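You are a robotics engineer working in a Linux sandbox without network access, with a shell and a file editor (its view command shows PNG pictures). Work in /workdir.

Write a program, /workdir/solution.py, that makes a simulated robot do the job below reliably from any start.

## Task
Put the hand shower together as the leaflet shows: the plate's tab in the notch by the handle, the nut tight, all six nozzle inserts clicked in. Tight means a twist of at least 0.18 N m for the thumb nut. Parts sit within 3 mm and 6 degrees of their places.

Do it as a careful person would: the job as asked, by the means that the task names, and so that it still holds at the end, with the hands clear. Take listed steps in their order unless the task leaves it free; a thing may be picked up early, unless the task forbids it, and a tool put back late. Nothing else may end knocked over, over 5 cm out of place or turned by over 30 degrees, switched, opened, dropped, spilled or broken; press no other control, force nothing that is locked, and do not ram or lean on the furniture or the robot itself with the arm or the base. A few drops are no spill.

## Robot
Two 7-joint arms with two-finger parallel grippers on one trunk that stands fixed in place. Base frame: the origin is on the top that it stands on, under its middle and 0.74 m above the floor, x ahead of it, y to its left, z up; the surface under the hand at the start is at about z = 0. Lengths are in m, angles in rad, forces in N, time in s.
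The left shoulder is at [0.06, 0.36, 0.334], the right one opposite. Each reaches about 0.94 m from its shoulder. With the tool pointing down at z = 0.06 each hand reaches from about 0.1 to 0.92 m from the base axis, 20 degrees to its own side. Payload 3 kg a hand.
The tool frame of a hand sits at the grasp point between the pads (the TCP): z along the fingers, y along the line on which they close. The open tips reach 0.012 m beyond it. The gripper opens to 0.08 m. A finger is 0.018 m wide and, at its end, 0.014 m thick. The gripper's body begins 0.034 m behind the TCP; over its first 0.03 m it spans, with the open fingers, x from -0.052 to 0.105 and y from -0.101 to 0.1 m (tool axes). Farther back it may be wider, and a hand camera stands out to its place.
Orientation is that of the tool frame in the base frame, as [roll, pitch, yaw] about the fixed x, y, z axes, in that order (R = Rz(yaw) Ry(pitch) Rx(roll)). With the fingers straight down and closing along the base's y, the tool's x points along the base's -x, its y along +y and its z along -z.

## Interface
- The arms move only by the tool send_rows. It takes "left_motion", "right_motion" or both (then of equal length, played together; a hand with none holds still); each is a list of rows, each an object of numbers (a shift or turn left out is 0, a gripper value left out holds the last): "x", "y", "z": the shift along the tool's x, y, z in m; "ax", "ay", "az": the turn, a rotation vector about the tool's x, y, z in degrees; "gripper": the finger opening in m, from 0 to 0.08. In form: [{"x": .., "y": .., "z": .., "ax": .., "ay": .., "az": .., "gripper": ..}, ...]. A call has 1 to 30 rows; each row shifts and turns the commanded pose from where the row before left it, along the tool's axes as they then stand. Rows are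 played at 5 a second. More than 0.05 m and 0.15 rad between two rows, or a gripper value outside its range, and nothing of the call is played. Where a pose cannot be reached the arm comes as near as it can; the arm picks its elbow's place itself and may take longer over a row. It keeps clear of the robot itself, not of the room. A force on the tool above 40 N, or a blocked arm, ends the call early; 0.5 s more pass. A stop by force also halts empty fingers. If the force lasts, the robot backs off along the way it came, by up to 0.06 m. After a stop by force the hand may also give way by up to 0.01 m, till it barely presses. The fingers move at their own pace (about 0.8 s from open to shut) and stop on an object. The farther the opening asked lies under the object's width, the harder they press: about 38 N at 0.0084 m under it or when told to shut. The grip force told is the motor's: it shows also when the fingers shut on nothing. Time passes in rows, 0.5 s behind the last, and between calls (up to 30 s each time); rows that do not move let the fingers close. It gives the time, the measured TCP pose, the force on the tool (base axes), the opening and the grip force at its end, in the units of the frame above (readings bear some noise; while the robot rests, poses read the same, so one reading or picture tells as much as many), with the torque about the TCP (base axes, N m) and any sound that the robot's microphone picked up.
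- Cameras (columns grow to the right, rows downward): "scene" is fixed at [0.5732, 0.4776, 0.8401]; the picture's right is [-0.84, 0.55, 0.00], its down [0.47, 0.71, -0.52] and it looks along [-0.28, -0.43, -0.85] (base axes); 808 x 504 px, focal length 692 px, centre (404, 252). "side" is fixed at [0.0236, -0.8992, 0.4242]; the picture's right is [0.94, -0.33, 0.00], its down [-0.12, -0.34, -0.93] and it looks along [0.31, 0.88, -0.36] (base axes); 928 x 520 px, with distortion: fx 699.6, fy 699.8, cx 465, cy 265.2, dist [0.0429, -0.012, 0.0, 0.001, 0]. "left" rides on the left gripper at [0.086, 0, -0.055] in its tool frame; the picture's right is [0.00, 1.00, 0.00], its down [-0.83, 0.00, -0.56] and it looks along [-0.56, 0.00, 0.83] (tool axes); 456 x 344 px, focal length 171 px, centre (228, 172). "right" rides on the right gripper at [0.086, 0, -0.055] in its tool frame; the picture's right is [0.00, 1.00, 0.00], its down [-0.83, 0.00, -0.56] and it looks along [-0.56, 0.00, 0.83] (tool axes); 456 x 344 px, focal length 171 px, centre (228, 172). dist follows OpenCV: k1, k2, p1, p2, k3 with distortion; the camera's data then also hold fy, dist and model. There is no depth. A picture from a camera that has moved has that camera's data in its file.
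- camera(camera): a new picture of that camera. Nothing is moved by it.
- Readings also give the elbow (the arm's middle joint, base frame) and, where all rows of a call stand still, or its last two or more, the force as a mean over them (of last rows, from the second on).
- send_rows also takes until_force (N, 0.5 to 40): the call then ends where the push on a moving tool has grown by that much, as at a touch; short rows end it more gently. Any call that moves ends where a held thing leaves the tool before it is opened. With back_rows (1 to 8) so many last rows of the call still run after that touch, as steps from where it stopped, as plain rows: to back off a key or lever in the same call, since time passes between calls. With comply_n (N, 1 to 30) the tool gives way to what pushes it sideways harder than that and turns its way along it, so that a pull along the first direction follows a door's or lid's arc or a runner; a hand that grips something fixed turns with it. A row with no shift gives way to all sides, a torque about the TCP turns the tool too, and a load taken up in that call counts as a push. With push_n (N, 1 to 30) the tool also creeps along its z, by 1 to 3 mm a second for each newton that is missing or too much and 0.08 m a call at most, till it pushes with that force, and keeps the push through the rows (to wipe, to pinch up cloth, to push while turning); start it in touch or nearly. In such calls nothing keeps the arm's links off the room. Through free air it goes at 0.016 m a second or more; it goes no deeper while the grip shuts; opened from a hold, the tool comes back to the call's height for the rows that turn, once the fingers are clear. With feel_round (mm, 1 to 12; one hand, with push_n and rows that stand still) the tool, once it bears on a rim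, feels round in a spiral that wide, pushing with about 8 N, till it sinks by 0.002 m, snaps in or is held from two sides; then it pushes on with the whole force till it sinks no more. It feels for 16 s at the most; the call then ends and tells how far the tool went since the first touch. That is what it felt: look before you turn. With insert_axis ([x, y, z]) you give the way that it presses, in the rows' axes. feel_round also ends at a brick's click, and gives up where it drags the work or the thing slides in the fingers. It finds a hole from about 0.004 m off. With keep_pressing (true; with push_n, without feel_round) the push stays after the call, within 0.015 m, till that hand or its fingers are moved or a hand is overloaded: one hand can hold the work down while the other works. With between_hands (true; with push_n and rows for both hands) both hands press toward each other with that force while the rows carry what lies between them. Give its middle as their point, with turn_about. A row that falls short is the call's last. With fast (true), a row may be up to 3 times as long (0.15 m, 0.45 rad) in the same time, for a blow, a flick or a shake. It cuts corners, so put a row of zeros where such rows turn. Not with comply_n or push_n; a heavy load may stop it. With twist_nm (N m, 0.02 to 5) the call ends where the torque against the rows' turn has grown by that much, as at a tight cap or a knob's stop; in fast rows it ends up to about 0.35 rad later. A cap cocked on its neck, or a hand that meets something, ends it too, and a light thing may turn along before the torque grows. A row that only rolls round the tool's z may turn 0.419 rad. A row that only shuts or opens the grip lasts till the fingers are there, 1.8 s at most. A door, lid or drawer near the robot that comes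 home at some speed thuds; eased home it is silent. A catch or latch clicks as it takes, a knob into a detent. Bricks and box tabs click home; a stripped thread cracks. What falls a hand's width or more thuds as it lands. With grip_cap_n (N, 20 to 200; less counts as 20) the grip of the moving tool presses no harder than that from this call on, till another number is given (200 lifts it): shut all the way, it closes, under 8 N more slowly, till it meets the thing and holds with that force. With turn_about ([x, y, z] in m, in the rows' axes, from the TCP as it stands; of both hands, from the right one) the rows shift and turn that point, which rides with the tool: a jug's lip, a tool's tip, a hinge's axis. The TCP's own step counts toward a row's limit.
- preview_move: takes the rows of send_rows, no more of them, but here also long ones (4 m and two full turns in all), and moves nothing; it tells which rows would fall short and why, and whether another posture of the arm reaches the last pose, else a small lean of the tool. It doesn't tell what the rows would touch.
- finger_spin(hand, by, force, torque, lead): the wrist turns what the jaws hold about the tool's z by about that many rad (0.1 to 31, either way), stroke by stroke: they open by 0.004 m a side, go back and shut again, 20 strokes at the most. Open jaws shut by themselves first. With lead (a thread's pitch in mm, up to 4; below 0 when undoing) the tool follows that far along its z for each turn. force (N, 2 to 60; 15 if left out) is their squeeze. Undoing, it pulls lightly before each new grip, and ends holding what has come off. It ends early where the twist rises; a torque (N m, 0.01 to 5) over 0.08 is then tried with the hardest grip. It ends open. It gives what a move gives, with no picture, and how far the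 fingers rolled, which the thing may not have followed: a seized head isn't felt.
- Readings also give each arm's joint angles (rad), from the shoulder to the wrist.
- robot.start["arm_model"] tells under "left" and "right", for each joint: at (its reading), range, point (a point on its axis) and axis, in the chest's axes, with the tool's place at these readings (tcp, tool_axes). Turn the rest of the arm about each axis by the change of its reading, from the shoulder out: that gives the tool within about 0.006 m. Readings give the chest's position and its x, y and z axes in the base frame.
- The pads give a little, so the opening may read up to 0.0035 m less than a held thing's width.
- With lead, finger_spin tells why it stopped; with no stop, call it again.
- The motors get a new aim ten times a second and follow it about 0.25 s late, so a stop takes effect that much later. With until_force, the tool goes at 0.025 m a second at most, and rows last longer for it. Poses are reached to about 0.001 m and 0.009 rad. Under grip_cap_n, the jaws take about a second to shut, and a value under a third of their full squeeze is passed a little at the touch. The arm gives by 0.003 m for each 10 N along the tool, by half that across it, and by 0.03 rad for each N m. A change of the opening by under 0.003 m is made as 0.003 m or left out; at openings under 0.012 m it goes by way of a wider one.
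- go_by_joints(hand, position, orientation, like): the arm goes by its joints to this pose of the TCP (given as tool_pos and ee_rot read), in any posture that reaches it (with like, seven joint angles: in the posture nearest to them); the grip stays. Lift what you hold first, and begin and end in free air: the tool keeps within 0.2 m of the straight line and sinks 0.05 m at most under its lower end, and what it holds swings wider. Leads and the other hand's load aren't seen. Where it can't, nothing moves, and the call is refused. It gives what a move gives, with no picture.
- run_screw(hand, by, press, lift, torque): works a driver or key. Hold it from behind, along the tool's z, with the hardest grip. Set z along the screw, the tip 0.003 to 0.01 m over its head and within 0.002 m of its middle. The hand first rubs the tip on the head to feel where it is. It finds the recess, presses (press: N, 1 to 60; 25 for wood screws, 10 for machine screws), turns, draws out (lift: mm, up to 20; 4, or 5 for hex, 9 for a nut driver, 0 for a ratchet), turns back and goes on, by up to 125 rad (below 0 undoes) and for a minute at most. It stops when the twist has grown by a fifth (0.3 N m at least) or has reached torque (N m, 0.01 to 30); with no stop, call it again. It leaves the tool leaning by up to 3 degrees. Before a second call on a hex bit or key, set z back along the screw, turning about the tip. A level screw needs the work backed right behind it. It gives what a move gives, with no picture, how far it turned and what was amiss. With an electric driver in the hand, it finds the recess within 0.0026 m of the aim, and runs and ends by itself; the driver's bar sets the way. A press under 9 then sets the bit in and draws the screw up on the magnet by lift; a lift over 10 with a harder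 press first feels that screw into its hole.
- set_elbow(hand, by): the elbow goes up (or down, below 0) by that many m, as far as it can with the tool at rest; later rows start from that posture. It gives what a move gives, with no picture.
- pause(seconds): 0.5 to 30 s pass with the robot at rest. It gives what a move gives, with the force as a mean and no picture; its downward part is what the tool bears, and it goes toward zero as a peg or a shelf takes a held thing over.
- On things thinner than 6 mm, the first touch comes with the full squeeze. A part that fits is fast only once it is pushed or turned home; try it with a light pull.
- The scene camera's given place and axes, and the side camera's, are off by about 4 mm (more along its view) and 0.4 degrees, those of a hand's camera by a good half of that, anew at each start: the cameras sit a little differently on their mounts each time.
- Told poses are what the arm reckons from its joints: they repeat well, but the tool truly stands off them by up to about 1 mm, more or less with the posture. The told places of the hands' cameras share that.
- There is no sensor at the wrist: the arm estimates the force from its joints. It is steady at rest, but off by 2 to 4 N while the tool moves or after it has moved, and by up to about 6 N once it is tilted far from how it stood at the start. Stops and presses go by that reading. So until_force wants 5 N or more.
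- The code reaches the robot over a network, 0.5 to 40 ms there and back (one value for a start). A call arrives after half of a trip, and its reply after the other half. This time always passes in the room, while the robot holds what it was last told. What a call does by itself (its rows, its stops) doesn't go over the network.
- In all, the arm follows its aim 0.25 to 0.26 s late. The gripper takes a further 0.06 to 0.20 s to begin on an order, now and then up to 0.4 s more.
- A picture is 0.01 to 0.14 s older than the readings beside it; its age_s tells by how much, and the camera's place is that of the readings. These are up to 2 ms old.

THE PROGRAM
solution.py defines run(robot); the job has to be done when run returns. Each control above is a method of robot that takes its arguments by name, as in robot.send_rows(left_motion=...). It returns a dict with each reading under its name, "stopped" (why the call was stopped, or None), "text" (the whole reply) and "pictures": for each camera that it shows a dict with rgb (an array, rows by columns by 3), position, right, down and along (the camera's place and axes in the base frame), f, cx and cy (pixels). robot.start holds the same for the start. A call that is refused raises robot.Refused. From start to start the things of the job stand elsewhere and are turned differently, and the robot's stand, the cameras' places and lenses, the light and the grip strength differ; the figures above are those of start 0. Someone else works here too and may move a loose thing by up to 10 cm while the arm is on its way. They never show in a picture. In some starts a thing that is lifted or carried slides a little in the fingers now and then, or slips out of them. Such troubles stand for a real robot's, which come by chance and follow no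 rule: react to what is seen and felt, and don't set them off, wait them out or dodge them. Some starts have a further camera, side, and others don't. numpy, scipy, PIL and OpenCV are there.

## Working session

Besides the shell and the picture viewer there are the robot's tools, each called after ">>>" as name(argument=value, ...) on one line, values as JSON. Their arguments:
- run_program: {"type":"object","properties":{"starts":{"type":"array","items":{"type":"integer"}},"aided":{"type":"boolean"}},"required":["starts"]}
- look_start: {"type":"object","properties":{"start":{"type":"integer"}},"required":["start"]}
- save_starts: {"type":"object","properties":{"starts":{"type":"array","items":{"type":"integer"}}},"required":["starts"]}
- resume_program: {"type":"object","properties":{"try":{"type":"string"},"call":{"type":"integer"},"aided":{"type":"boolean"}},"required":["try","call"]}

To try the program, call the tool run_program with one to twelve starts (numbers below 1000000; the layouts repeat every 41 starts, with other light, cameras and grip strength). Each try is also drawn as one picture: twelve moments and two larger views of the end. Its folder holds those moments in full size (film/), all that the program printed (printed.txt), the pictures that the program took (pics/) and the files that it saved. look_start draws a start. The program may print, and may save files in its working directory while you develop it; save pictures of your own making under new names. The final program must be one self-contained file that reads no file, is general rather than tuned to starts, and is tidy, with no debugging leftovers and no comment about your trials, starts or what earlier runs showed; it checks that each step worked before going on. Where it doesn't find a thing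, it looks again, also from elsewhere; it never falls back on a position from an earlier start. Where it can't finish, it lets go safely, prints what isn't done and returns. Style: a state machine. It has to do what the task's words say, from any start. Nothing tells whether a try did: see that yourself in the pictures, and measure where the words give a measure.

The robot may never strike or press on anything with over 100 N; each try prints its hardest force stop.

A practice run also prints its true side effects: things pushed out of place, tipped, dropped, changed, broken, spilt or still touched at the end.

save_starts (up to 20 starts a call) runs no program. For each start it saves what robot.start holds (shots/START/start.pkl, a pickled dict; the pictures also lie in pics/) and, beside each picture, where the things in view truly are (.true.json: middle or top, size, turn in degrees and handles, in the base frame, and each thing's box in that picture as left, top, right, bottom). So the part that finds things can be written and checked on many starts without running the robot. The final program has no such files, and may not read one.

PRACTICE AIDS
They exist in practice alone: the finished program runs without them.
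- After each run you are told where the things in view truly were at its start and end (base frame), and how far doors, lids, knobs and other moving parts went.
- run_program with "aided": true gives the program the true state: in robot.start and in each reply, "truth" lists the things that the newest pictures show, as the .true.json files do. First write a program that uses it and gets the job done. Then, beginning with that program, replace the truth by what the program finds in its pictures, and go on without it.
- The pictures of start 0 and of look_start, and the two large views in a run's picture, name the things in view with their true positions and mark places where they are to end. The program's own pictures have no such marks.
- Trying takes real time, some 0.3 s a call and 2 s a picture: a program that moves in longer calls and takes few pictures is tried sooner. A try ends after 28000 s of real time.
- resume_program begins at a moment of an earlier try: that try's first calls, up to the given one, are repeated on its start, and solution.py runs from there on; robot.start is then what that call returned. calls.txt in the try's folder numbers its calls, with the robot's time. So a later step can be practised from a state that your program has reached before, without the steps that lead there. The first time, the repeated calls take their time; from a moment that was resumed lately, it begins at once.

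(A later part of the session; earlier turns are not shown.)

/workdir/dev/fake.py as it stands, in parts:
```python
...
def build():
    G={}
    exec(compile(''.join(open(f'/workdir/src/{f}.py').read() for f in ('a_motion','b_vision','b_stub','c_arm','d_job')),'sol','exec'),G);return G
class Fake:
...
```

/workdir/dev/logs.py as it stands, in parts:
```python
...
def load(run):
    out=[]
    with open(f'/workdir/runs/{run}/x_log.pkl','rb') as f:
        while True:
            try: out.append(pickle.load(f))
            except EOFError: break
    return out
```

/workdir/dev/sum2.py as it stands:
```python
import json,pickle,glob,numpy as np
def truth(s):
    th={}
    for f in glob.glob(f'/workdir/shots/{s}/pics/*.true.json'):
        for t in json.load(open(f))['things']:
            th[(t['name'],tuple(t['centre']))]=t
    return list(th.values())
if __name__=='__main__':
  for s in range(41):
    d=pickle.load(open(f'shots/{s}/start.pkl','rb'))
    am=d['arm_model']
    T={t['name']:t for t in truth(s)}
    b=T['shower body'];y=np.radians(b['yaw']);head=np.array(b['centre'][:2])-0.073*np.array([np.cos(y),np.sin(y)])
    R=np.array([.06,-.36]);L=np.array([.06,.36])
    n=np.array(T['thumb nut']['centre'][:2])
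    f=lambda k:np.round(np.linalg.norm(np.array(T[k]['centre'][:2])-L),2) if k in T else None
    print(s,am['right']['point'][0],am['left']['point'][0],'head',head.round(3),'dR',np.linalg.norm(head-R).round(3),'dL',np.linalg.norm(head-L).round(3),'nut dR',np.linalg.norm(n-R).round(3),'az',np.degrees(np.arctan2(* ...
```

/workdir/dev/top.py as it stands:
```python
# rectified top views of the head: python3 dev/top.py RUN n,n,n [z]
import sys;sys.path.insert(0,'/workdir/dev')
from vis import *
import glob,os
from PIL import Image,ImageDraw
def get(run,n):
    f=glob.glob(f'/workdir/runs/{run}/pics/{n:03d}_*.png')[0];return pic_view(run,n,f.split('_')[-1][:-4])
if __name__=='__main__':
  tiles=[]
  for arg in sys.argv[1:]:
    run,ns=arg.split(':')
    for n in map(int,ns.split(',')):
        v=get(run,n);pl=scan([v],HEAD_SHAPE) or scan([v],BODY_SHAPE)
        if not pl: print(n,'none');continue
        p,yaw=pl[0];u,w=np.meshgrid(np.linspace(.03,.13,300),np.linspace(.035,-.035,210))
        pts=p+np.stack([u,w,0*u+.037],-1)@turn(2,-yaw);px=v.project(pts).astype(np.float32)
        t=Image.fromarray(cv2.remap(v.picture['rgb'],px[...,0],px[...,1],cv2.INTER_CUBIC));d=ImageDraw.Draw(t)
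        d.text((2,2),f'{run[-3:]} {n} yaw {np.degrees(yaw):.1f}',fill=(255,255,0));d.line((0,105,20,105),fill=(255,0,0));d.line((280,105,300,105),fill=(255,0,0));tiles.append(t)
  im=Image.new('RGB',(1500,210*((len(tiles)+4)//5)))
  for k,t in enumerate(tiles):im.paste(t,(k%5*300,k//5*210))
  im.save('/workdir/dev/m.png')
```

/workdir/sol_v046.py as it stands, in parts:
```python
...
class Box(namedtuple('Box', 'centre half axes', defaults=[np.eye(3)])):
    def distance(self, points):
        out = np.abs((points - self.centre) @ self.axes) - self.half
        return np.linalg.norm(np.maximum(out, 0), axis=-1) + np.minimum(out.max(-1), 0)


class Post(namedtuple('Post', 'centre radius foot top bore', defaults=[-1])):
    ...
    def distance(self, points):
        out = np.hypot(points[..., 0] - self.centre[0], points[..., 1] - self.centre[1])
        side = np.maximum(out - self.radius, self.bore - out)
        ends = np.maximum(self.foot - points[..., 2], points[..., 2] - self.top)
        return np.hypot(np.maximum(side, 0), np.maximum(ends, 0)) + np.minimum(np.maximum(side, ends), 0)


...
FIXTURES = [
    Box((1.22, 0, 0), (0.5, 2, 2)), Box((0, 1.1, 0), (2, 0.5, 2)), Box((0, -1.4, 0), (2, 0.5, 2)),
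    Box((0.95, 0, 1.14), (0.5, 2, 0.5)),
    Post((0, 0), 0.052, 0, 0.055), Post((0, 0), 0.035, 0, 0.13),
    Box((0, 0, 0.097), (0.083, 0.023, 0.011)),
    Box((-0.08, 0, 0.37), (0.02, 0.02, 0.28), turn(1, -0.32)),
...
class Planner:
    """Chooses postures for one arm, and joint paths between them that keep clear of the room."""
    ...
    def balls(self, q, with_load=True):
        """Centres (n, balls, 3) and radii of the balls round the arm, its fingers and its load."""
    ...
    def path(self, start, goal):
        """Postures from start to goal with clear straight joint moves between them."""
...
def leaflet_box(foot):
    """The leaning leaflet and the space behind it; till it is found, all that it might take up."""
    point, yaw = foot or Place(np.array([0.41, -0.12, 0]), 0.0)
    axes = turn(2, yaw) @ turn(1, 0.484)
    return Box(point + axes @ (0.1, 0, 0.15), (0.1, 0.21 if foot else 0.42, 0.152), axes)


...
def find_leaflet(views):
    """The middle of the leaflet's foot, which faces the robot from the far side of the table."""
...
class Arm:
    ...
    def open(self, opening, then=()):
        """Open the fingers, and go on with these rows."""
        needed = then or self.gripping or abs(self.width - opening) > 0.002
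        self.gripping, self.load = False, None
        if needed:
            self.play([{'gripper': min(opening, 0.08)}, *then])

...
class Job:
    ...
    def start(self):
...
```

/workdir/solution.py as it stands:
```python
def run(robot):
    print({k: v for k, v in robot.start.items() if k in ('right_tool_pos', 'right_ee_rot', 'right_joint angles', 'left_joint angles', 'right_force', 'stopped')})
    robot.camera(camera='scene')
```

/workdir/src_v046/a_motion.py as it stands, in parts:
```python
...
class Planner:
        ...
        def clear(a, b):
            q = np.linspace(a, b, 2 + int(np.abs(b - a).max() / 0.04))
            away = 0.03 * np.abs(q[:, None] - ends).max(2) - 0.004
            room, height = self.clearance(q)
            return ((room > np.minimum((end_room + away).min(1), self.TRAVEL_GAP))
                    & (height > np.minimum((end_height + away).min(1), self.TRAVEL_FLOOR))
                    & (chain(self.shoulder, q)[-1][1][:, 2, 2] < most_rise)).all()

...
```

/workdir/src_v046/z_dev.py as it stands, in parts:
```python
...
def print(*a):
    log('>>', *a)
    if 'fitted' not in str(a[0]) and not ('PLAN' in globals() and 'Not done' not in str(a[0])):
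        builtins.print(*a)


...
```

```bash
cd /workdir; cp sol_v046.py solution.py; ls runs/049_start122/pics | tail -4; cat > /tmp/t4.py <<'E'
import sys;sys.path.insert(0,'/workdir/dev')
import pickle,types
from top import *
d=pickle.load(open('/workdir/shots/122/start.pkl','rb'))
run='046_start122'
ns=sorted(int(os.path.basename(f).split('_')[0]) for f in glob.glob(f'/workdir/runs/{run}/pics/*_left.png'))[1:5]
lf=find_leaflet([get(run,n) for n in ns]);print(ns,lf)
P=Planner('right',d['arm_model']['right']);P.opening=.018
for q in ([-0.546, 0.047, 0.258, 2.241, 1.234, 0.271, 0.037],[-0.464, 0.03, 0.319, 2.26, 1.218, 0.271, -0.016]):
    c,r=P.balls(np.array([q]))
    for o in FIXTURES[:4]+[leaflet_box(lf)]:
        g=o.distance(c[0])-r;print(int(g.min()*1e3),g.argmin(),c[0][g.argmin()],end=' | ')
    print()
E
python3 /tmp/t4.py
```

```text
402_scene.json
402_scene.png
[8, 10, 14, 16] Place(point=array([ 0.43, -0.23,  0.  ]), yaw=np.float64(-0.09999999999999998))
44 21 [ 0.64 -0.56  0.41] | 838 1 [ 0.1  -0.3   0.33] | 245 16 [ 0.56 -0.62  0.4 ] | 27 11 [ 0.44 -0.46  0.57] | 81 25 [ 0.59 -0.48  0.35] | 
28 21 [ 0.66 -0.47  0.41] | 835 1 [ 0.09 -0.3   0.33] | 321 16 [ 0.59 -0.55  0.41] | 26 11 [ 0.44 -0.4   0.57] | 37 17 [ 0.57 -0.5   0.31] | 
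```

View /workdir/runs/049_start122/film.png

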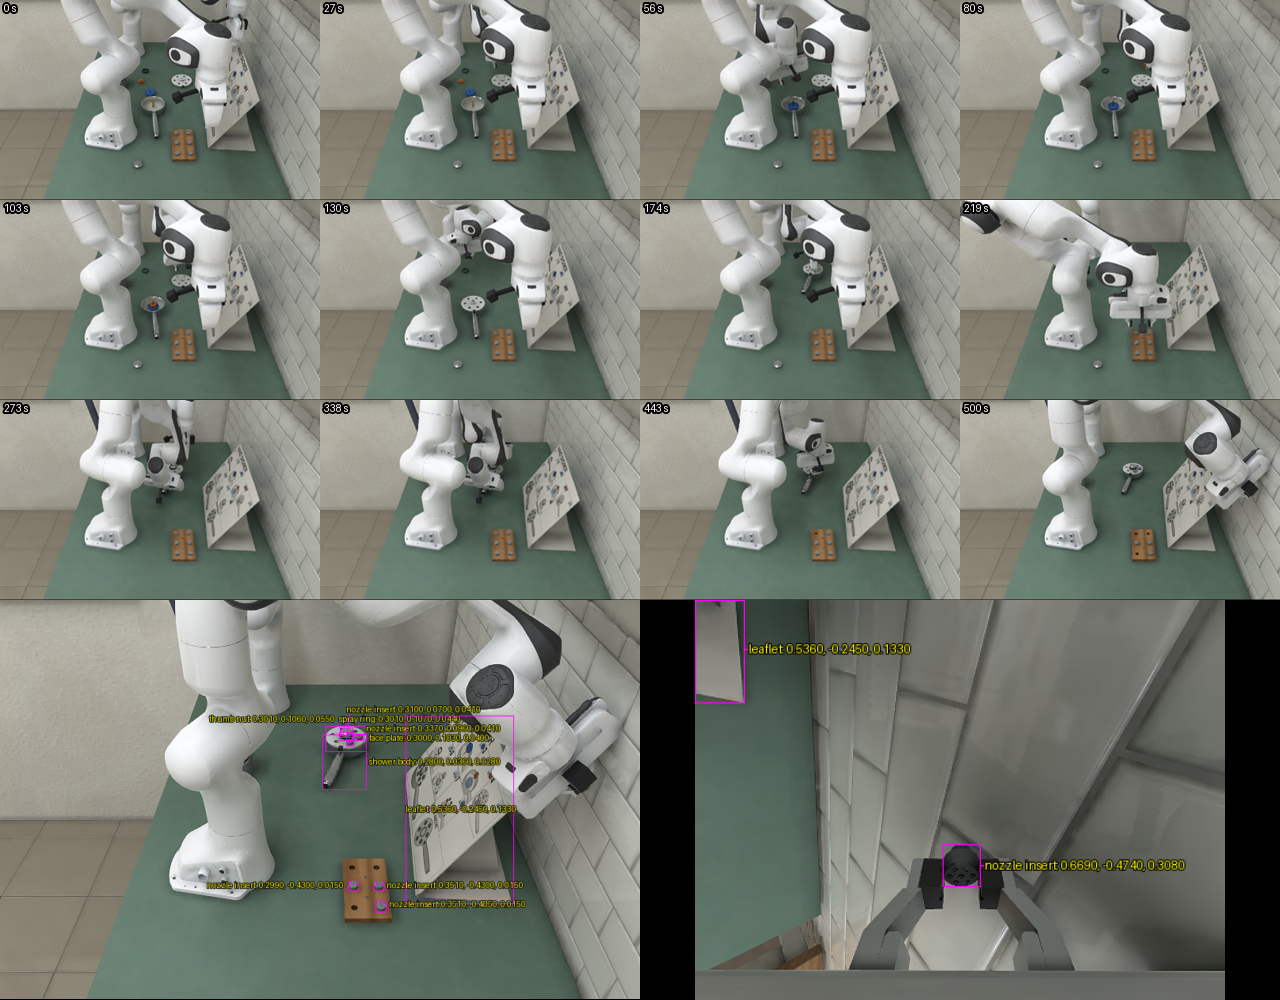

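```bash
cd /workdir; cat > dev/edge.py <<'E'
import pickle,numpy as np,cv2,sys,os
from sum2 import truth
def edges(n):
    d=pickle.load(open(f'/workdir/shots/{n}/start.pkl','rb'));out=[]
    for name,p in d['pictures'].items():
        if name=='side':continue
        rgb=np.log(cv2.GaussianBlur(p['rgb'].astype(np.float32)+6,(0,0),1));g=rgb[...,1]-(rgb[...,0]+rgb[...,2])/2;b=rgb[...,2]-rgb[...,0]
        hi=np.percentile(g,97);m=((g>hi-.06)&(np.abs(b-np.median(b[g>hi-.03]))<.15)).astype(np.uint8);m=cv2.morphologyEx(m,cv2.MORPH_OPEN,np.ones((5,5)))
        v,u=np.nonzero(m);r=np.array(p['along'])+((u-p['cx'])/p['f'])[:,None]*p['right']+((v-p['cy'])/p['f'])[:,None]*p['down']
        P=p['position']-r*(p['position'][2]/r[:,2:]);P=P[(r[:,2]<-.2)]
        out.append((name,np.percentile(P[:,0],99.7),np.percentile(P[:,1],99.8),np.percentile(P[:,1],.2)))
    return d,out
if __name__=='__main__':
  for n in list(range(41))+[116,117,120,122]:
    d,o=edges(n);T=truth(n%41);ins=[t['centre'][0] for t in T if t['name']=='nozzle insert'];lf=[t['centre'][0] for t in T if t['name']=='leaflet']
    print(n,'ins',ins and min(ins),'leaf',lf,'tools',d['left_tool_pos'][0],d['right_tool_pos'][0],' '.join(f'{a[0]}:{x:.3f}' for a,x,y,z in o))
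E
cd dev; python3 edge.py
```

```text
0 ins 0.349 leaf [0.561] tools 0.6634 0.4522 s:0.637 r:0.726 l:2.157
1 ins 0.349 leaf [0.567] tools 0.6145 0.4656 s:0.715 r:0.726 l:0.732
2 ins 0.349 leaf [0.602] tools 0.6304 0.4033 s:0.722 r:0.714 l:0.725
3 ins 0.349 leaf [0.595] tools 0.5943 0.3407 s:0.727 r:0.721 l:0.731
4 ins 0.349 leaf [0.604] tools 0.5532 0.4838 s:0.719 r:0.724 l:0.723
5 ins 0.349 leaf [0.586] tools 0.4758 0.3457 s:0.728 r:0.718 l:0.720
6 ins 0.349 leaf [0.561] tools 0.4852 0.3739 s:0.735 r:0.724 l:0.723
7 ins 0.349 leaf [0.581] tools 0.5158 0.3916 s:0.726 r:0.719 l:0.726
8 ins 0.399 leaf [0.606] tools 0.5941 0.3922 s:0.788 r:0.764 l:0.774
9 ins 0.349 leaf [0.593] tools 0.5559 0.3713 s:0.716 r:0.722 l:0.722
10 ins 0.349 leaf [0.584] tools 0.5574 0.3484 s:0.731 r:0.713 l:0.730
11 ins 0.349 leaf [0.594] tools 0.555 0.3887 s:0.719 r:0.720 l:0.728
12 ins 0.349 leaf [0.597] tools 0.5914 0.4323 s:0.722 r:0.722 l:0.728
13 ins 0.299 leaf [0.544] tools 0.4844 0.3778 s:0.605 r:0.671 l:0.675
14 ins 0.349 leaf [0.565] tools 0.5503 0.387 s:0.723 r:0.716 l:0.719
15 ins 0.349 leaf [0.599] tools 0.5432 0.3481 s:0.728 r:0.728 l:0.723
16 ins 0.349 leaf [0.558] tools 0.6212 0.3895 s:0.740 r:0.721 l:0.727
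17 ins 0.349 leaf [0.579] tools 0.5463 0.4417 s:0.739 r:0.723 l:0.727
18 ins 0.349 leaf [0.593] tools 0.5971 0.4137 s:0.724 r:0.723 l:0.726
19 ins 0.349 leaf [0.562] tools 0.5431 0.4337 s:0.729 r:0.724 l:0.729
20 ins 0.349 leaf [0.573] tools 0.4844 0.3418 s:0.733 r:0.714 l:0.723
21 ins 0.349 leaf [0.555] tools 0.5253 0.4248 s:0.736 r:0.722 l:0.727
22 ins 0.349 leaf [0.571] tools 0.5573 0.4527 s:0.737 r:0.727 l:0.724
23 ins 0.399 leaf [0.613] tools 0.551 0.4249 s:0.789 r:0.771 l:0.773
24 ins 0.349 leaf [0.58] tools 0.5522 0.4401 s:0.720 r:0.726 l:0.725
25 ins 0.349 leaf [0.559] tools 0.5733 0.3831 s:0.723 r:0.722 l:0.727
26 ins 0.349 leaf [0.613] tools 0.4841 0.423 s:0.730 r:0.723 l:0.724
27 ins 0.349 leaf [0.58] tools 0.5269 0.3673 s:0.698 r:0.719 l:0.723
28 ins 0.349 leaf [0.564] tools 0.6348 0.3242 s:0.733 r:0.714 l:0.728
29 ins 0.399 leaf [0.62] tools 0.5575 0.4185 s:0.778 r:0.776 l:0.772
30 ins 0.349 leaf [0.595] tools 0.5719 0.4583 s:0.726 r:0.728 l:0.728
31 ins 0.349 leaf [0.568] tools 0.5518 0.3926 s:0.731 r:0.718 l:0.726
32 ins 0.349 leaf [0.581] tools 0.6541 0.435 s:0.720 r:0.721 l:0.667
33 ins 0.349 leaf [0.592] tools 0.5183 0.4496 s:0.725 r:0.727 l:0.727
34 ins 0.349 leaf [0.558] tools 0.5754 0.3765 s:0.717 r:0.721 l:0.716
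35 ins 0.349 leaf [0.565] tools 0.5567 0.4392 s:0.745 r:0.723 l:0.724
36 ins 0.349 leaf [0.61] tools 0.542 0.3812 s:0.728 r:0.714 l:0.724
37 ins 0.349 leaf [0.56] tools 0.5862 0.4346 s:0.728 r:0.732 l:0.728
38 ins 0.349 leaf [0.545] tools 0.5807 0.4462 s:0.732 r:0.724 l:0.726
39 ins 0.349 leaf [0.583] tools 0.5477 0.4288 s:0.732 r:0.723 l:0.721
40 ins 0.299 leaf [0.536] tools 0.6379 0.4036 s:0.524 r:0.676 l:0.680
116 ins 0.349 leaf [0.558] tools 0.5487 0.3931 s:0.660 r:0.719 l:0.724
117 ins 0.349 leaf [0.565] tools 0.4847 0.35 s:0.722 r:0.726 l:0.723
120 ins 0.349 leaf [0.545] tools 0.5527 0.3818 s:0.722 r:0.721 l:0.667
122 ins 0.299 leaf [0.536] tools 0.5568 0.3778 s:0.685 r:0.673 l:0.676
```

```bash
cd /workdir/dev; python3 - <<'E'
from edge import *
rows={}
for n in range(41):
    d,o=edges(n);T=truth(n);ins=[t['centre'][1] for t in T if t['name']=='nozzle insert']
    rows.setdefault(ins and round(max(ins),3) or None,[]).append([round(max(y for a,x,y,z in o if y<1.5),2),round(min(z for a,x,y,z in o if z>-1.5),2)])
for k,v in rows.items(): print(k,len(v),'left end',np.percentile([a for a,b in v],[0,50,100]),'right end',np.percentile([b for a,b in v],[0,50,100]))
E
cat > /workdir/dev/paths.py <<'E'
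# statistics of the planned joint paths in the kinematic stand-in
import sys;sys.path.insert(0,'/workdir/dev')
from fake import *
G=build();P=G['Planner'];real=P.path;REC=[]
def path(self,a,b):
    t=time.time();way=real(self,a,b)
    q=np.concatenate([np.linspace(u,v,12) for u,v in zip(way,way[1:])]);c,r=self.balls(q)
    REC.append(dict(n=len(way),flip=(abs(a[4])>1.5)!=(abs(b[4])>1.5),x=(c[...,0]+r).max(),z=(c[:,10:,2]+r[10:]).max(),ymax=(c[...,1]+r).max(),ymin=(c[...,1]-r).min(),len=sum(np.abs(v-u).max() for u,v in zip(way,way[1:])),direct=np.abs(b-a).max(),tilt=np.degrees(np.arccos(-G['chain'](self.shoulder,q)[-1][1][:,2,2].max())),t=time.time()-t))
    return way
P.path=path
for n in map(int,sys.argv[1:]):
    REC.clear();r=Fake(G,n);out=io.StringIO()
    with contextlib.redirect_stdout(out):G['run'](r)
    L=[l for l in out.getvalue().split('\n') if l and 'fitted' not in l and 'put together' not in l]
    print(n,len(REC),sum(e['n']>2 for e in REC),sum(e['flip'] for e in REC),*[f"{f(e[k] for e in REC):.2f}" for k,f in(('x',max),('z',max),('ymax',max),('ymin',min),('tilt',max),('t',max))],f"{max(e['len']-e['direct'] for e in REC):.1f} {r.t:.0f}",[l[:60] for l in dict.fromkeys(L)][-3:] or '')
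E
cat > /workdir/dev/pa.sh <<'E'
cd /workdir; A=$(seq $1 2 $2); B=$(seq $(($1+1)) 2 $2)
(OMP_NUM_THREADS=1 python dev/paths.py $A > /tmp/pa.txt 2>&1 &  OMP_NUM_THREADS=1 python dev/paths.py $B > /tmp/pb.txt 2>&1; wait); cat /tmp/pa.txt /tmp/pb.txt | sort -n > /tmp/p.txt
python3 - <<'F'
import numpy as np
L=open('/tmp/p.txt').read().strip().split('\n');A=[]
for l in L:
    try:A.append([float(x) for x in l.split()[:12]])
    except ValueError:print(l[:200])
    if '[' in l:print(l[:250])
A=np.array(A);np.set_printoptions(precision=2,suppress=True,linewidth=200)
print('      paths detours flips xmax zmax ymax ymin tilt cpu extra time')
for name,f in(('min',np.min),('med',np.median),('mean',np.mean),('max',np.max)):print(name,f(A[:,1:],axis=0))
F
E
bash /workdir/dev/pa.sh 0 40
```

```text
-0.225 3 left end [0.61 0.62 1.32] right end [-1.25 -0.75 -0.75]
-0.425 18 left end [0.43 0.44 0.46] right end [-0.96 -0.95 -0.94]
-0.325 5 left end [0.52 0.54 0.55] right end [-0.85 -0.85 -0.84]
-0.375 15 left end [0.45 0.49 0.51] right end [-0.9  -0.9  -0.89]
      paths detours flips xmax zmax ymax ymin tilt cpu extra time
min [ 61.     4.     4.     0.62   0.63   0.52  -0.79  34.54   0.12   0.1  615.  ]
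med [ 61.    11.     6.     0.64   0.64   0.53  -0.71  47.09   0.37   0.6  643.  ]
mean [ 61.83  11.12   7.2    0.65   0.64   0.53  -0.72  48.02   0.5    0.55 647.32]
max [ 65.    18.    14.     0.7    0.68   0.54  -0.7   59.7    2.46   1.3  714.  ]
```

```bash
cd /workdir; wc -l src/*.py; cat src/a_motion.py
```

```text
  322 src/a_motion.py
   31 src/b_stub.py
  358 src/b_vision.py
  156 src/c_arm.py
  781 src/d_job.py
   57 src/t_drop.py
   55 src/t_ins.py
    3 src/t_plan.py
   23 src/t_state.py
   46 src/t_stress.py
   16 src/t_tamper.py
  126 src/z_dev.py
 1974 total
"""Put the hand shower together with two arms and their hand cameras.

The left hand stacks the flow disc, rotor, face plate and spray ring on the body's stud and slides
the body to where both arms reach it. The right hand hands the thumb nut over and holds the handle
while the left screws the nut down, then clicks the six inserts in. Lengths are in m, angles in rad.
"""
import re
from collections import namedtuple
from contextlib import suppress
from dataclasses import dataclass, replace
from itertools import product

import cv2
import numpy as np
from scipy.ndimage import gaussian_filter, map_coordinates
from scipy.optimize import least_squares
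from scipy.spatial.transform import Rotation

UP = np.array([0.0, 0.0, 1.0])


class Setback(Exception):
    """A step did not work; the state machine decides what to try next."""


class OutOfReach(Setback):
    """No clear posture of the arm does the move."""


# ------------------------------------------------------------------------------------ geometry

def turn(axis, angle):
    """Rotation matrices about the x (0), y (1) or z (2) axis, for one angle or an array of them."""
    angle = np.asarray(angle, float)
    i, j = (axis + 1) % 3, (axis + 2) % 3
    matrix = np.zeros(angle.shape + (3, 3))
    matrix[..., axis, axis] = 1
    matrix[..., i, i] = matrix[..., j, j] = np.cos(angle)
    matrix[..., j, i], matrix[..., i, j] = np.sin(angle), -np.sin(angle)
    return matrix


def ray(angle):
    """Level unit vectors at these angles from the x axis."""
    angle = np.asarray(angle, float)
    return np.stack([np.cos(angle), np.sin(angle), np.zeros_like(angle)], -1)


def bearing(vector):
    return np.arctan2(vector[1], vector[0])


def wrap(angle):
    return (angle + np.pi) % (2 * np.pi) - np.pi


def at_height(point, z):
    return np.array([point[0], point[1], z])


def apart(a, b):
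    """Level distance between two points."""
    return np.hypot(a[0] - b[0], a[1] - b[1])


def pointing_down(heading, lean=0.0):
    """Tool axes with the camera on the side of heading; a positive lean lifts the camera."""
    return turn(2, heading) @ np.diag([1.0, -1.0, -1.0]) @ turn(1, lean)


def heading_and_lean(axes):
    return bearing(axes[:, 0]), np.arcsin(axes[2, 0])


def raised(pose, height):
    return pose[0] + height * UP, pose[1]


def backed(pose, distance):
    return pose[0] - distance * pose[1][:, 2], pose[1]


def between(a, b, share):
    """The pose that lies this share of the way from pose a to pose b."""
    swing = Rotation.from_matrix(a[1].T @ b[1]).as_rotvec()
    return a[0] + share * (b[0] - a[0]), a[1] @ Rotation.from_rotvec(share * swing).as_matrix()


def gap(a, b):
    """Distance and angle between two poses."""
    return np.linalg.norm(b[0] - a[0]), Rotation.from_matrix(a[1].T @ b[1]).magnitude()


class Box(namedtuple('Box', 'centre half axes', defaults=[np.eye(3)])):
    def distance(self, points):
        out = np.abs((points - self.centre) @ self.axes) - self.half
        return np.linalg.norm(np.maximum(out, 0), axis=-1) + np.minimum(out.max(-1), 0)


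class Post(namedtuple('Post', 'centre radius foot top bore', defaults=[-1])):
    """An upright cylinder, hollow if it has a bore."""

    def distance(self, points):
        out = np.hypot(points[..., 0] - self.centre[0], points[..., 1] - self.centre[1])
        side = np.maximum(out - self.radius, self.bore - out)
        ends = np.maximum(self.foot - points[..., 2], points[..., 2] - self.top)
        return np.hypot(np.maximum(side, 0), np.maximum(ends, 0)) + np.minimum(np.maximum(side, ends), 0)


# Walls, the shelf over the table, and the robot's mast with its foot and clamp.
FIXTURES = [
    Box((1.22, 0, 0), (0.5, 2, 2)), Box((0, 1.1, 0), (2, 0.5, 2)), Box((0, -1.4, 0), (2, 0.5, 2)),
    Box((0.95, 0, 1.14), (0.5, 2, 0.5)),
    Post((0, 0), 0.052, 0, 0.055), Post((0, 0), 0.035, 0, 0.13),
    Box((0, 0, 0.097), (0.083, 0.023, 0.011)),
    Box((-0.08, 0, 0.37), (0.02, 0.02, 0.28), turn(1, -0.32)),
]


# ---------------------------------------------------------------------------------- kinematics

JOINT_AXES = (2, 1, 2, 1, 2, 1, 2)
LINKS = np.array([[0, 0, 0], [0, 0, 0], [0.0825, 0, 0.316], [-0.0825, 0, 0.384], [0, 0, 0],
                  [-0.088, 0, 0], [0, 0, 0.207]])
JOINT_SIGNS = {'right': np.ones(7), 'left': np.array([-1.0, 1, -1, 1, -1, 1, -1])}
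# Balls that cover an arm: link, place from the link's far end, radius.
BALLS = (
    [(1, (0, y, 0), 0.062) for y in (-0.07, 0.07)] + [(1, (0, 0, z), 0.062) for z in (0.1, 0.19)]
    + [(2, (-0.06, 0, -0.05), 0.06)] + [(2, (0, y, 0), 0.06) for y in (-0.05, 0.05)]
    + [(3, (0, 0, z), 0.058) for z in (-0.29, -0.21)]
    + [(4, (0, y, z), r) for y in (-0.055, 0.055) for z, r in ((-0.11, 0.045), (0, 0.055))]
    + [(5, (0, 0, z), 0.049) for z in (-0.01, 0.04)]
    + [(6, (0, 0, -0.125), 0.046), (6, (-0.056, 0, -0.122), 0.03)]
    + [(6, (0, y, -0.066), 0.032) for y in (-0.07, -0.035, 0, 0.035, 0.07)]
    + [(6, (0, y, -0.095), 0.032) for y in (-0.07, 0.07)]
    + [(6, (0.05, 0, -0.08), 0.016), (6, (0.088, 0, -0.058), 0.019)])


def chain(shoulder, q):
    """Far ends and axes of the seven links, for postures q of shape (n, 7)."""
    end, axes, links = shoulder, np.eye(3), []
    for joint, (axis, link) in enumerate(zip(JOINT_AXES, LINKS)):
        axes = axes @ turn(axis, q[:, joint])
        end = end + axes @ link
        links.append((end, axes))
    return links


def postures(shoulder, limits, point, axes):
    """The postures that put the tool at this pose, found along a sweep of the last joint."""
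    q7 = np.tile(np.arange(*limits[6], 0.02), 4)
    wrist_branch = np.repeat([1, 1, -1, -1], len(q7) // 4)
    shoulder_branch = np.repeat([1, -1, 1, -1], len(q7) // 4)
    link6 = axes @ turn(2, -q7)
    span = point - axes @ LINKS[6] - link6 @ LINKS[5] - shoulder
    upper, fore = np.linalg.norm(LINKS[2:4], axis=1)
    with np.errstate(invalid='ignore'):
        q4 = np.arccos(((span ** 2).sum(1) - upper ** 2 - fore ** 2) / (2 * upper * fore))
        q4 += np.arcsin(LINKS[2, 0] / upper) - np.arcsin(LINKS[3, 0] / fore)
        span4 = turn(1, -q4) @ LINKS[2] + LINKS[3]
        span6 = np.einsum('nji,nj->ni', link6, span)
        q6 = np.arctan2(-span6[:, 0], span6[:, 2])
        q6 += wrist_branch * np.arccos(span4[:, 2] / np.hypot(span6[:, 0], span6[:, 2]))
        q6 = wrap(q6 - 1.5) + 1.5
        span5 = np.einsum('nij,nj->ni', turn(1, q6), span6) * np.sign(span4[:, :1])
        q5 = -np.arctan2(span5[:, 1], span5[:, 0])
        link3 = link6 @ turn(1, -q6) @ turn(2, -q5) @ turn(1, -q4)
        q2 = shoulder_branch * np.arccos(np.clip(link3[:, 2, 2], -1, 1))
        link3 = link3 * shoulder_branch[:, None, None]
        q = np.stack([np.arctan2(link3[:, 1, 2], link3[:, 0, 2]), q2,
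                      np.arctan2(link3[:, 2, 1], -link3[:, 2, 0]), q4, q5, q6, q7], 1)
    return q[((q > limits[:, 0]) & (q < limits[:, 1])).all(1)]


def follow(shoulder, q, points, axes):
    """Postures near q that put the tool at the given poses, and by how much they miss them."""
    for _ in range(4):
        links = chain(shoulder, q)
        tool, tool_axes = links[-1]
        error = np.hstack([points - tool, 0.5 * np.cross(tool_axes, axes, axis=1).sum(2)])
        jacobian = np.empty((len(q), 6, 7))
        for joint, axis in enumerate(JOINT_AXES):
            direction = links[joint][1][:, :, axis]
            jacobian[:, :3, joint] = np.cross(direction, tool - links[max(joint - 1, 0)][0])
            jacobian[:, 3:, joint] = direction
        pull = np.linalg.solve(jacobian @ jacobian.transpose(0, 2, 1) + 1e-4 * np.eye(6), error[..., None])
        q = q + (jacobian.transpose(0, 2, 1) @ pull)[..., 0]
    return q, np.linalg.norm(error, axis=1)


class Planner:
    """Chooses postures for one arm, and joint paths between them that keep clear of the room."""

    TRAVEL_FLOOR = 0.06     # between places the arm stays above all that lies on the table
    TRAVEL_GAP = 0.02
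    OWN_GAP = 0.034         # the robot keeps its wrist this far from its shoulder

    def __init__(self, hand, model):
        self.shoulder = np.array(model['point'][1]) + 0.334 * UP
        self.limits = np.sort(np.array(model['range']) * JOINT_SIGNS[hand][:, None], axis=1)
        self.limits[1, 0] = -1.15           # leaning farther back, the arm folds onto itself
        self.limits[6] += (0.2, -0.2)       # at the last joint's stop the elbow would swing out
        self.base = [Post(self.shoulder, 0.09, 0, 0.06), Post(self.shoulder, 0.114, 0.055, 0.1),
                     Post(self.shoulder, 0.058, 0, 0.38)]
        self.obstacles = []
        self.other_arm = np.empty((0, 3)), np.empty(0)
        self.opening = 0.08
        self.load_radius = 0.0
        self.random = np.random.default_rng(0)

    def tool_pose(self, q):
        point, axes = chain(self.shoulder, q[None])[-1]
        return point[0], axes[0]

    def balls(self, q, with_load=True):
        """Centres (n, balls, 3) and radii of the balls round the arm, its fingers and its load."""
        half = self.opening / 2
        balls = BALLS + [(6, (0, side * (half + out), z), radius) for side in (-1, 1)
                         for out, z, radius in ((0, 0.005, 0.005), (0.007, 0, 0.01), (0.016, -0.022, 0.012))]
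        if with_load and self.load_radius > 0.02:
            balls += [(6, (self.load_radius - 0.01) * ray(a), 0.01) for a in np.arange(8) * np.pi / 4]
        links = chain(self.shoulder, q)
        centres = np.stack([links[k][0] + links[k][1] @ np.array(place) for k, place, _ in balls], 1)
        return centres, np.array([radius for _, _, radius in balls])

    def clearance(self, q, with_load=True):
        """For each posture, the least gap to an obstacle and the height of its lowest point."""
        centres, radii = self.balls(q, with_load)
        gaps = np.min([obstacle.distance(centres) for obstacle in self.obstacles], axis=0)
        outer = [k for k, ball in enumerate(BALLS) if ball[0] >= 4][0]
        own = [post.distance(centres[:, outer:]) for post in self.base]
        own += [np.linalg.norm(centres[:, outer:] - centres[:, [k]], axis=2) - radii[k] - self.OWN_GAP
                for k in range(3)]
        gaps[:, outer:] = np.min([gaps[:, outer:], *own], axis=0)
        for centre, radius in zip(*self.other_arm):
            gaps = np.minimum(gaps, np.linalg.norm(centres - centre, axis=2) - radius - 0.018)
        return (gaps - radii).min(1), (centres[..., 2] - radii).min(1)

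    def slack(self, q):
        """How far each joint is from its nearer stop."""
        return np.minimum(q - self.limits[:, 0], self.limits[:, 1] - q)

    def strain(self, q):
        return (0.04 / np.maximum(self.slack(q), 0.005)).sum(1) + 0.3 * q[:, 2] ** 2

    def rank(self, routes, q_now):
        """{route number: (cost, first posture)} for the routes that the arm can follow.

        A route is a list of tool poses, joined by straight moves; all have equally many.
        """
        numbers, entries = [], []
        for number, route in enumerate(routes):
            q = postures(self.shoulder, self.limits, *route[0])
            q = q[(np.abs(q[:, 0]) < 2.4) & (np.abs(q[:, 2]) < 2.0)]
            for family in (q[np.abs(q[:, 4]) < 1.5], q[np.abs(q[:, 4]) >= 1.5]):
                cost = self.strain(family) + 0.3 * np.abs(family - q_now).max(1, initial=0)
                best = family[np.argsort(cost)[[k * k for k in range(16) if k * k < len(cost)]]]
                numbers += [number] * len(best)
                entries += list(best)
        if not entries:
            return {}
        numbers, entries = np.array(numbers), np.array(entries)
        q, strain = entries, self.strain(entries)
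        room, height = self.clearance(q)
        good = height > self.TRAVEL_FLOOR
        for leg in range(1, len(routes[0])):
            for share in (1 / 3, 2 / 3, 1):
                poses = [between(route[leg - 1], route[leg], share) for route in routes]
                q, miss = follow(self.shoulder, q, *(np.array(part)[numbers] for part in zip(*poses)))
                gaps, height = self.clearance(q, with_load=False)
                good &= (miss < 0.002) & (height > 0.001) & (self.slack(q).min(1) > 0.04)
                room, strain = np.minimum(room, gaps), np.maximum(strain, self.strain(q))
        good &= room > 0.001
        cost = strain + 0.3 * np.abs(entries - q_now).max(1) + 2 * np.maximum(1 - room / 0.035, 0) ** 2
        ranked = {}
        for k in np.argsort(cost):
            if good[k]:
                ranked.setdefault(numbers[k], (cost[k], entries[k]))
        return ranked

    def path(self, start, goal):
        """Postures from start to goal with clear straight joint moves between them."""
        ends = np.array([start, goal])
        end_room, end_height = self.clearance(ends)
        most_rise = max(-0.5, *(self.tool_pose(end)[1][2, 2] + 0.2 for end in ends))    # of the fingers' direction

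        def clear(a, b):
            q = np.linspace(a, b, 2 + int(np.abs(b - a).max() / 0.04))
            away = 0.03 * np.abs(q[:, None] - ends).max(2) - 0.004
            room, height = self.clearance(q)
            return ((room > np.minimum((end_room + away).min(1), self.TRAVEL_GAP))
                    & (height > np.minimum((end_height + away).min(1), self.TRAVEL_FLOOR))
                    & (chain(self.shoulder, q)[-1][1][:, 2, 2] < most_rise)).all()

        if clear(start, goal):
            return [start, goal]
        trees = [[[start]], [[goal]]]
        for attempt in range(1500):
            grown, other = trees[attempt % 2], trees[1 - attempt % 2]
            aim = start + self.random.uniform(-0.2, 1.2) * (goal - start) + self.random.normal(0, 0.45, 7)
            aim = np.clip(aim, self.limits[:, 0] + 0.06, self.limits[:, 1] - 0.06)
            branch = min(grown, key=lambda b: np.abs(b[-1] - aim).sum())
            tip = branch[-1] + (aim - branch[-1]) * min(1, 0.5 / np.abs(aim - branch[-1]).max())
            if clear(branch[-1], tip):
                grown.append(branch + [tip])
                nearest = min(other, key=lambda b: np.abs(b[-1] - tip).sum())
                if clear(tip, nearest[-1]):
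                    way = branch + [tip] + nearest[::-1]
                    return self.shorten(way[::-1] if attempt % 2 else way, clear)
        raise OutOfReach('no clear path')

    def shorten(self, way, clear):
        """Leave out the corners of a path, or pull them in, as far as it stays clear."""
        for share in (1, 0.5, 1, 0.5, 0.25, 1, 0.25):
            k = 1
            while k < len(way) - 1:
                corner = way[k] + share * ((way[k - 1] + way[k + 1]) / 2 - way[k])
                if clear(way[k - 1], corner) and clear(corner, way[k + 1]):
                    way[k:k + 1] = [] if share == 1 else [corner]
                    k -= share == 1
                k += 1
        return way
```

```bash
cd /workdir; cat src/c_arm.py
```

```text
# ---------------------------------------------------------------------------------------- arms


def clear_of(pose):
    """The point in free air from which the tool comes down to this pose."""
    point = backed(pose, min(0.075, (0.09 - pose[0][2]) / -pose[1][2, 2]))[0]
    return at_height(point, max(point[2], 0.083))


class Arm:
    """One arm with its gripper and camera. Both arms share the newest readings."""

    def __init__(self, robot, hand, readings):
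        self.robot, self.hand, self.readings = robot, hand, readings
        self.planner = Planner(hand, robot.start['arm_model'][hand])
        self.mount = np.zeros(6)    # how the camera sits off its told place
        self.gripping = False       # whether the fingers were last told to shut
        self.load = None            # the part between the fingers
        self.entry_lean = 0.0       # how the hand leant before it came down to its work
        self.clicked = False        # whether the last sound was a catch snapping in

    @property
    def pose(self):
        axes = Rotation.from_euler('xyz', self.readings[f'{self.hand}_ee_rot']).as_matrix()
        return np.array(self.readings[f'{self.hand}_tool_pos']), axes

    @property
    def q(self):
        return np.array(self.readings[f'{self.hand}_joint angles']) * JOINT_SIGNS[self.hand]

    @property
    def width(self):
        return self.readings[f'{self.hand}_width']

    @property
    def is_down(self):
        return self.pose[0][2] < 0.08

    def call(self, control, **arguments):
        """Use a control of the robot, and notice if the load has left the fingers meanwhile."""
        try:
            reply = getattr(self.robot, control)(**arguments)
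        except self.robot.Refused as refusal:
            raise OutOfReach(str(refusal)) from refusal
        self.readings.update(reply)
        for sound in re.findall('snap|pop', ' '.join(re.findall('heard:.*', reply['text']))):
            self.clicked = sound == 'snap'
        load = self.load
        if load and (self.width < load.width - 0.006 or 'left the tool' in (reply['stopped'] or '')):
            self.open(load.width + 0.01)    # or they would shut on whatever is between them now
            raise Setback(f'the {load.name} left the fingers')
        return reply

    def play(self, rows, **options):
        for first in range(0, len(rows), 30):
            reply = self.call('send_rows', **{f'{self.hand}_motion': rows[first:first + 30]}, **options)
            if reply['stopped']:
                break
        return reply

    def rows_to(self, poses, step=0.03):
        rows, here = [], self.pose
        for pose in poses:
            start, (distance, angle) = here, gap(here, pose)
            count = int(max(distance / step, angle / 0.12)) + 1
            for k in range(count):
                there = between(start, pose, (k + 1) / count)
                shift = (there[0] - here[0]) @ here[1]
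                swing = Rotation.from_matrix(here[1].T @ there[1]).as_rotvec(degrees=True)
                rows.append(dict(zip(('x', 'y', 'z', 'ax', 'ay', 'az'), map(float, [*shift, *swing]))))
                here = there
        return rows

    def reaches(self, poses):
        """Whether the robot itself finds these straight moves in reach."""
        reply = self.robot.preview_move(**{f'{self.hand}_motion': self.rows_to(poses, 0.05)[:30]})
        return 'every row is in reach' in reply['text']

    def move(self, pose, within=0.002, by_way_of=()):
        """Go straight through free air, and correct what is left of the way."""
        for way in ([*by_way_of, pose], [pose], [pose]):
            reply = self.play(self.rows_to(way))
            if reply['stopped']:
                raise Setback(reply['stopped'])
            distance, angle = gap(self.pose, pose)
            if distance < within and angle < 0.02:
                return
        if distance > 0.003 or angle > 0.04:
            raise OutOfReach(f'the {self.hand} arm fell short')

    def feel(self, pose, force=10, step=0.004):
        """Go straight and slowly till the tool is there or meets something; true if it met."""
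        return bool(self.play(self.rows_to([pose], step), until_force=force)['stopped'])

    def press(self, force):
        """Push on along the tool, slowly, till the push has grown by this much."""
        self.play([{'z': 0.001}] * 18, until_force=force)

    def travel(self, pose, q):
        """Go to a pose in posture q along a path that is clear of the room."""
        way = self.planner.path(self.q, q)
        stops = [posture for a, b in zip(way, way[1:])
                 for posture in np.linspace(a, b, 2 + int(np.abs(b - a).max() / 1.2))[1:]]
        halvings = 0
        while stops:
            point, axes = pose if len(stops) == 1 else self.planner.tool_pose(stops[0])
            try:
                reply = self.call('go_by_joints', hand=self.hand, position=point.tolist(),
                                  orientation=Rotation.from_matrix(axes).as_euler('xyz').tolist(),
                                  like=(stops[0] * JOINT_SIGNS[self.hand]).tolist())
            except OutOfReach:
                halvings += 1
                if halvings > 6:
                    raise
                stops.insert(0, (self.q + stops[0]) / 2)
                continue
            if reply['stopped']:
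                raise Setback(reply['stopped'])
            stops.pop(0)
        self.entry_lean = heading_and_lean(pose[1])[1]

    def draw_back(self):
        """Bring the hand into free air. It keeps its load, but nothing else that it grips."""
        if self.gripping and not self.load:
            self.open(self.width + 0.01)
        if self.is_down:
            clear = clear_of(self.pose), pointing_down(heading_and_lean(self.pose[1])[0], self.entry_lean)
            self.move(clear, 0.005, by_way_of=[backed(self.pose, 0.4 * gap(self.pose, clear)[0])])

    def lift(self):
        """Bring the load into free air, slowly at first so that it doesn't tilt against its holder."""
        self.play(self.rows_to([backed(self.pose, 0.012)], 0.002))
        self.draw_back()

    def let_go(self):
        self.load = None
        self.draw_back()

    def open(self, opening, then=()):
        """Open the fingers, and go on with these rows."""
        needed = then or self.gripping or abs(self.width - opening) > 0.002
        self.gripping, self.load = False, None
        if needed:
            self.play([{'gripper': min(opening, 0.08)}, *then])

    def shut(self, width, force=40):
        """Grip a thing of this width; true if the fingers have stopped on it."""
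        self.gripping = True
        self.play([{'gripper': 0.0}], grip_cap_n=force)
        return abs(self.width - width) < 0.003

    def look(self):
        picture = self.robot.camera(camera=self.hand)['pictures'][self.hand]
        return View(picture, self.mount, self.load)
```

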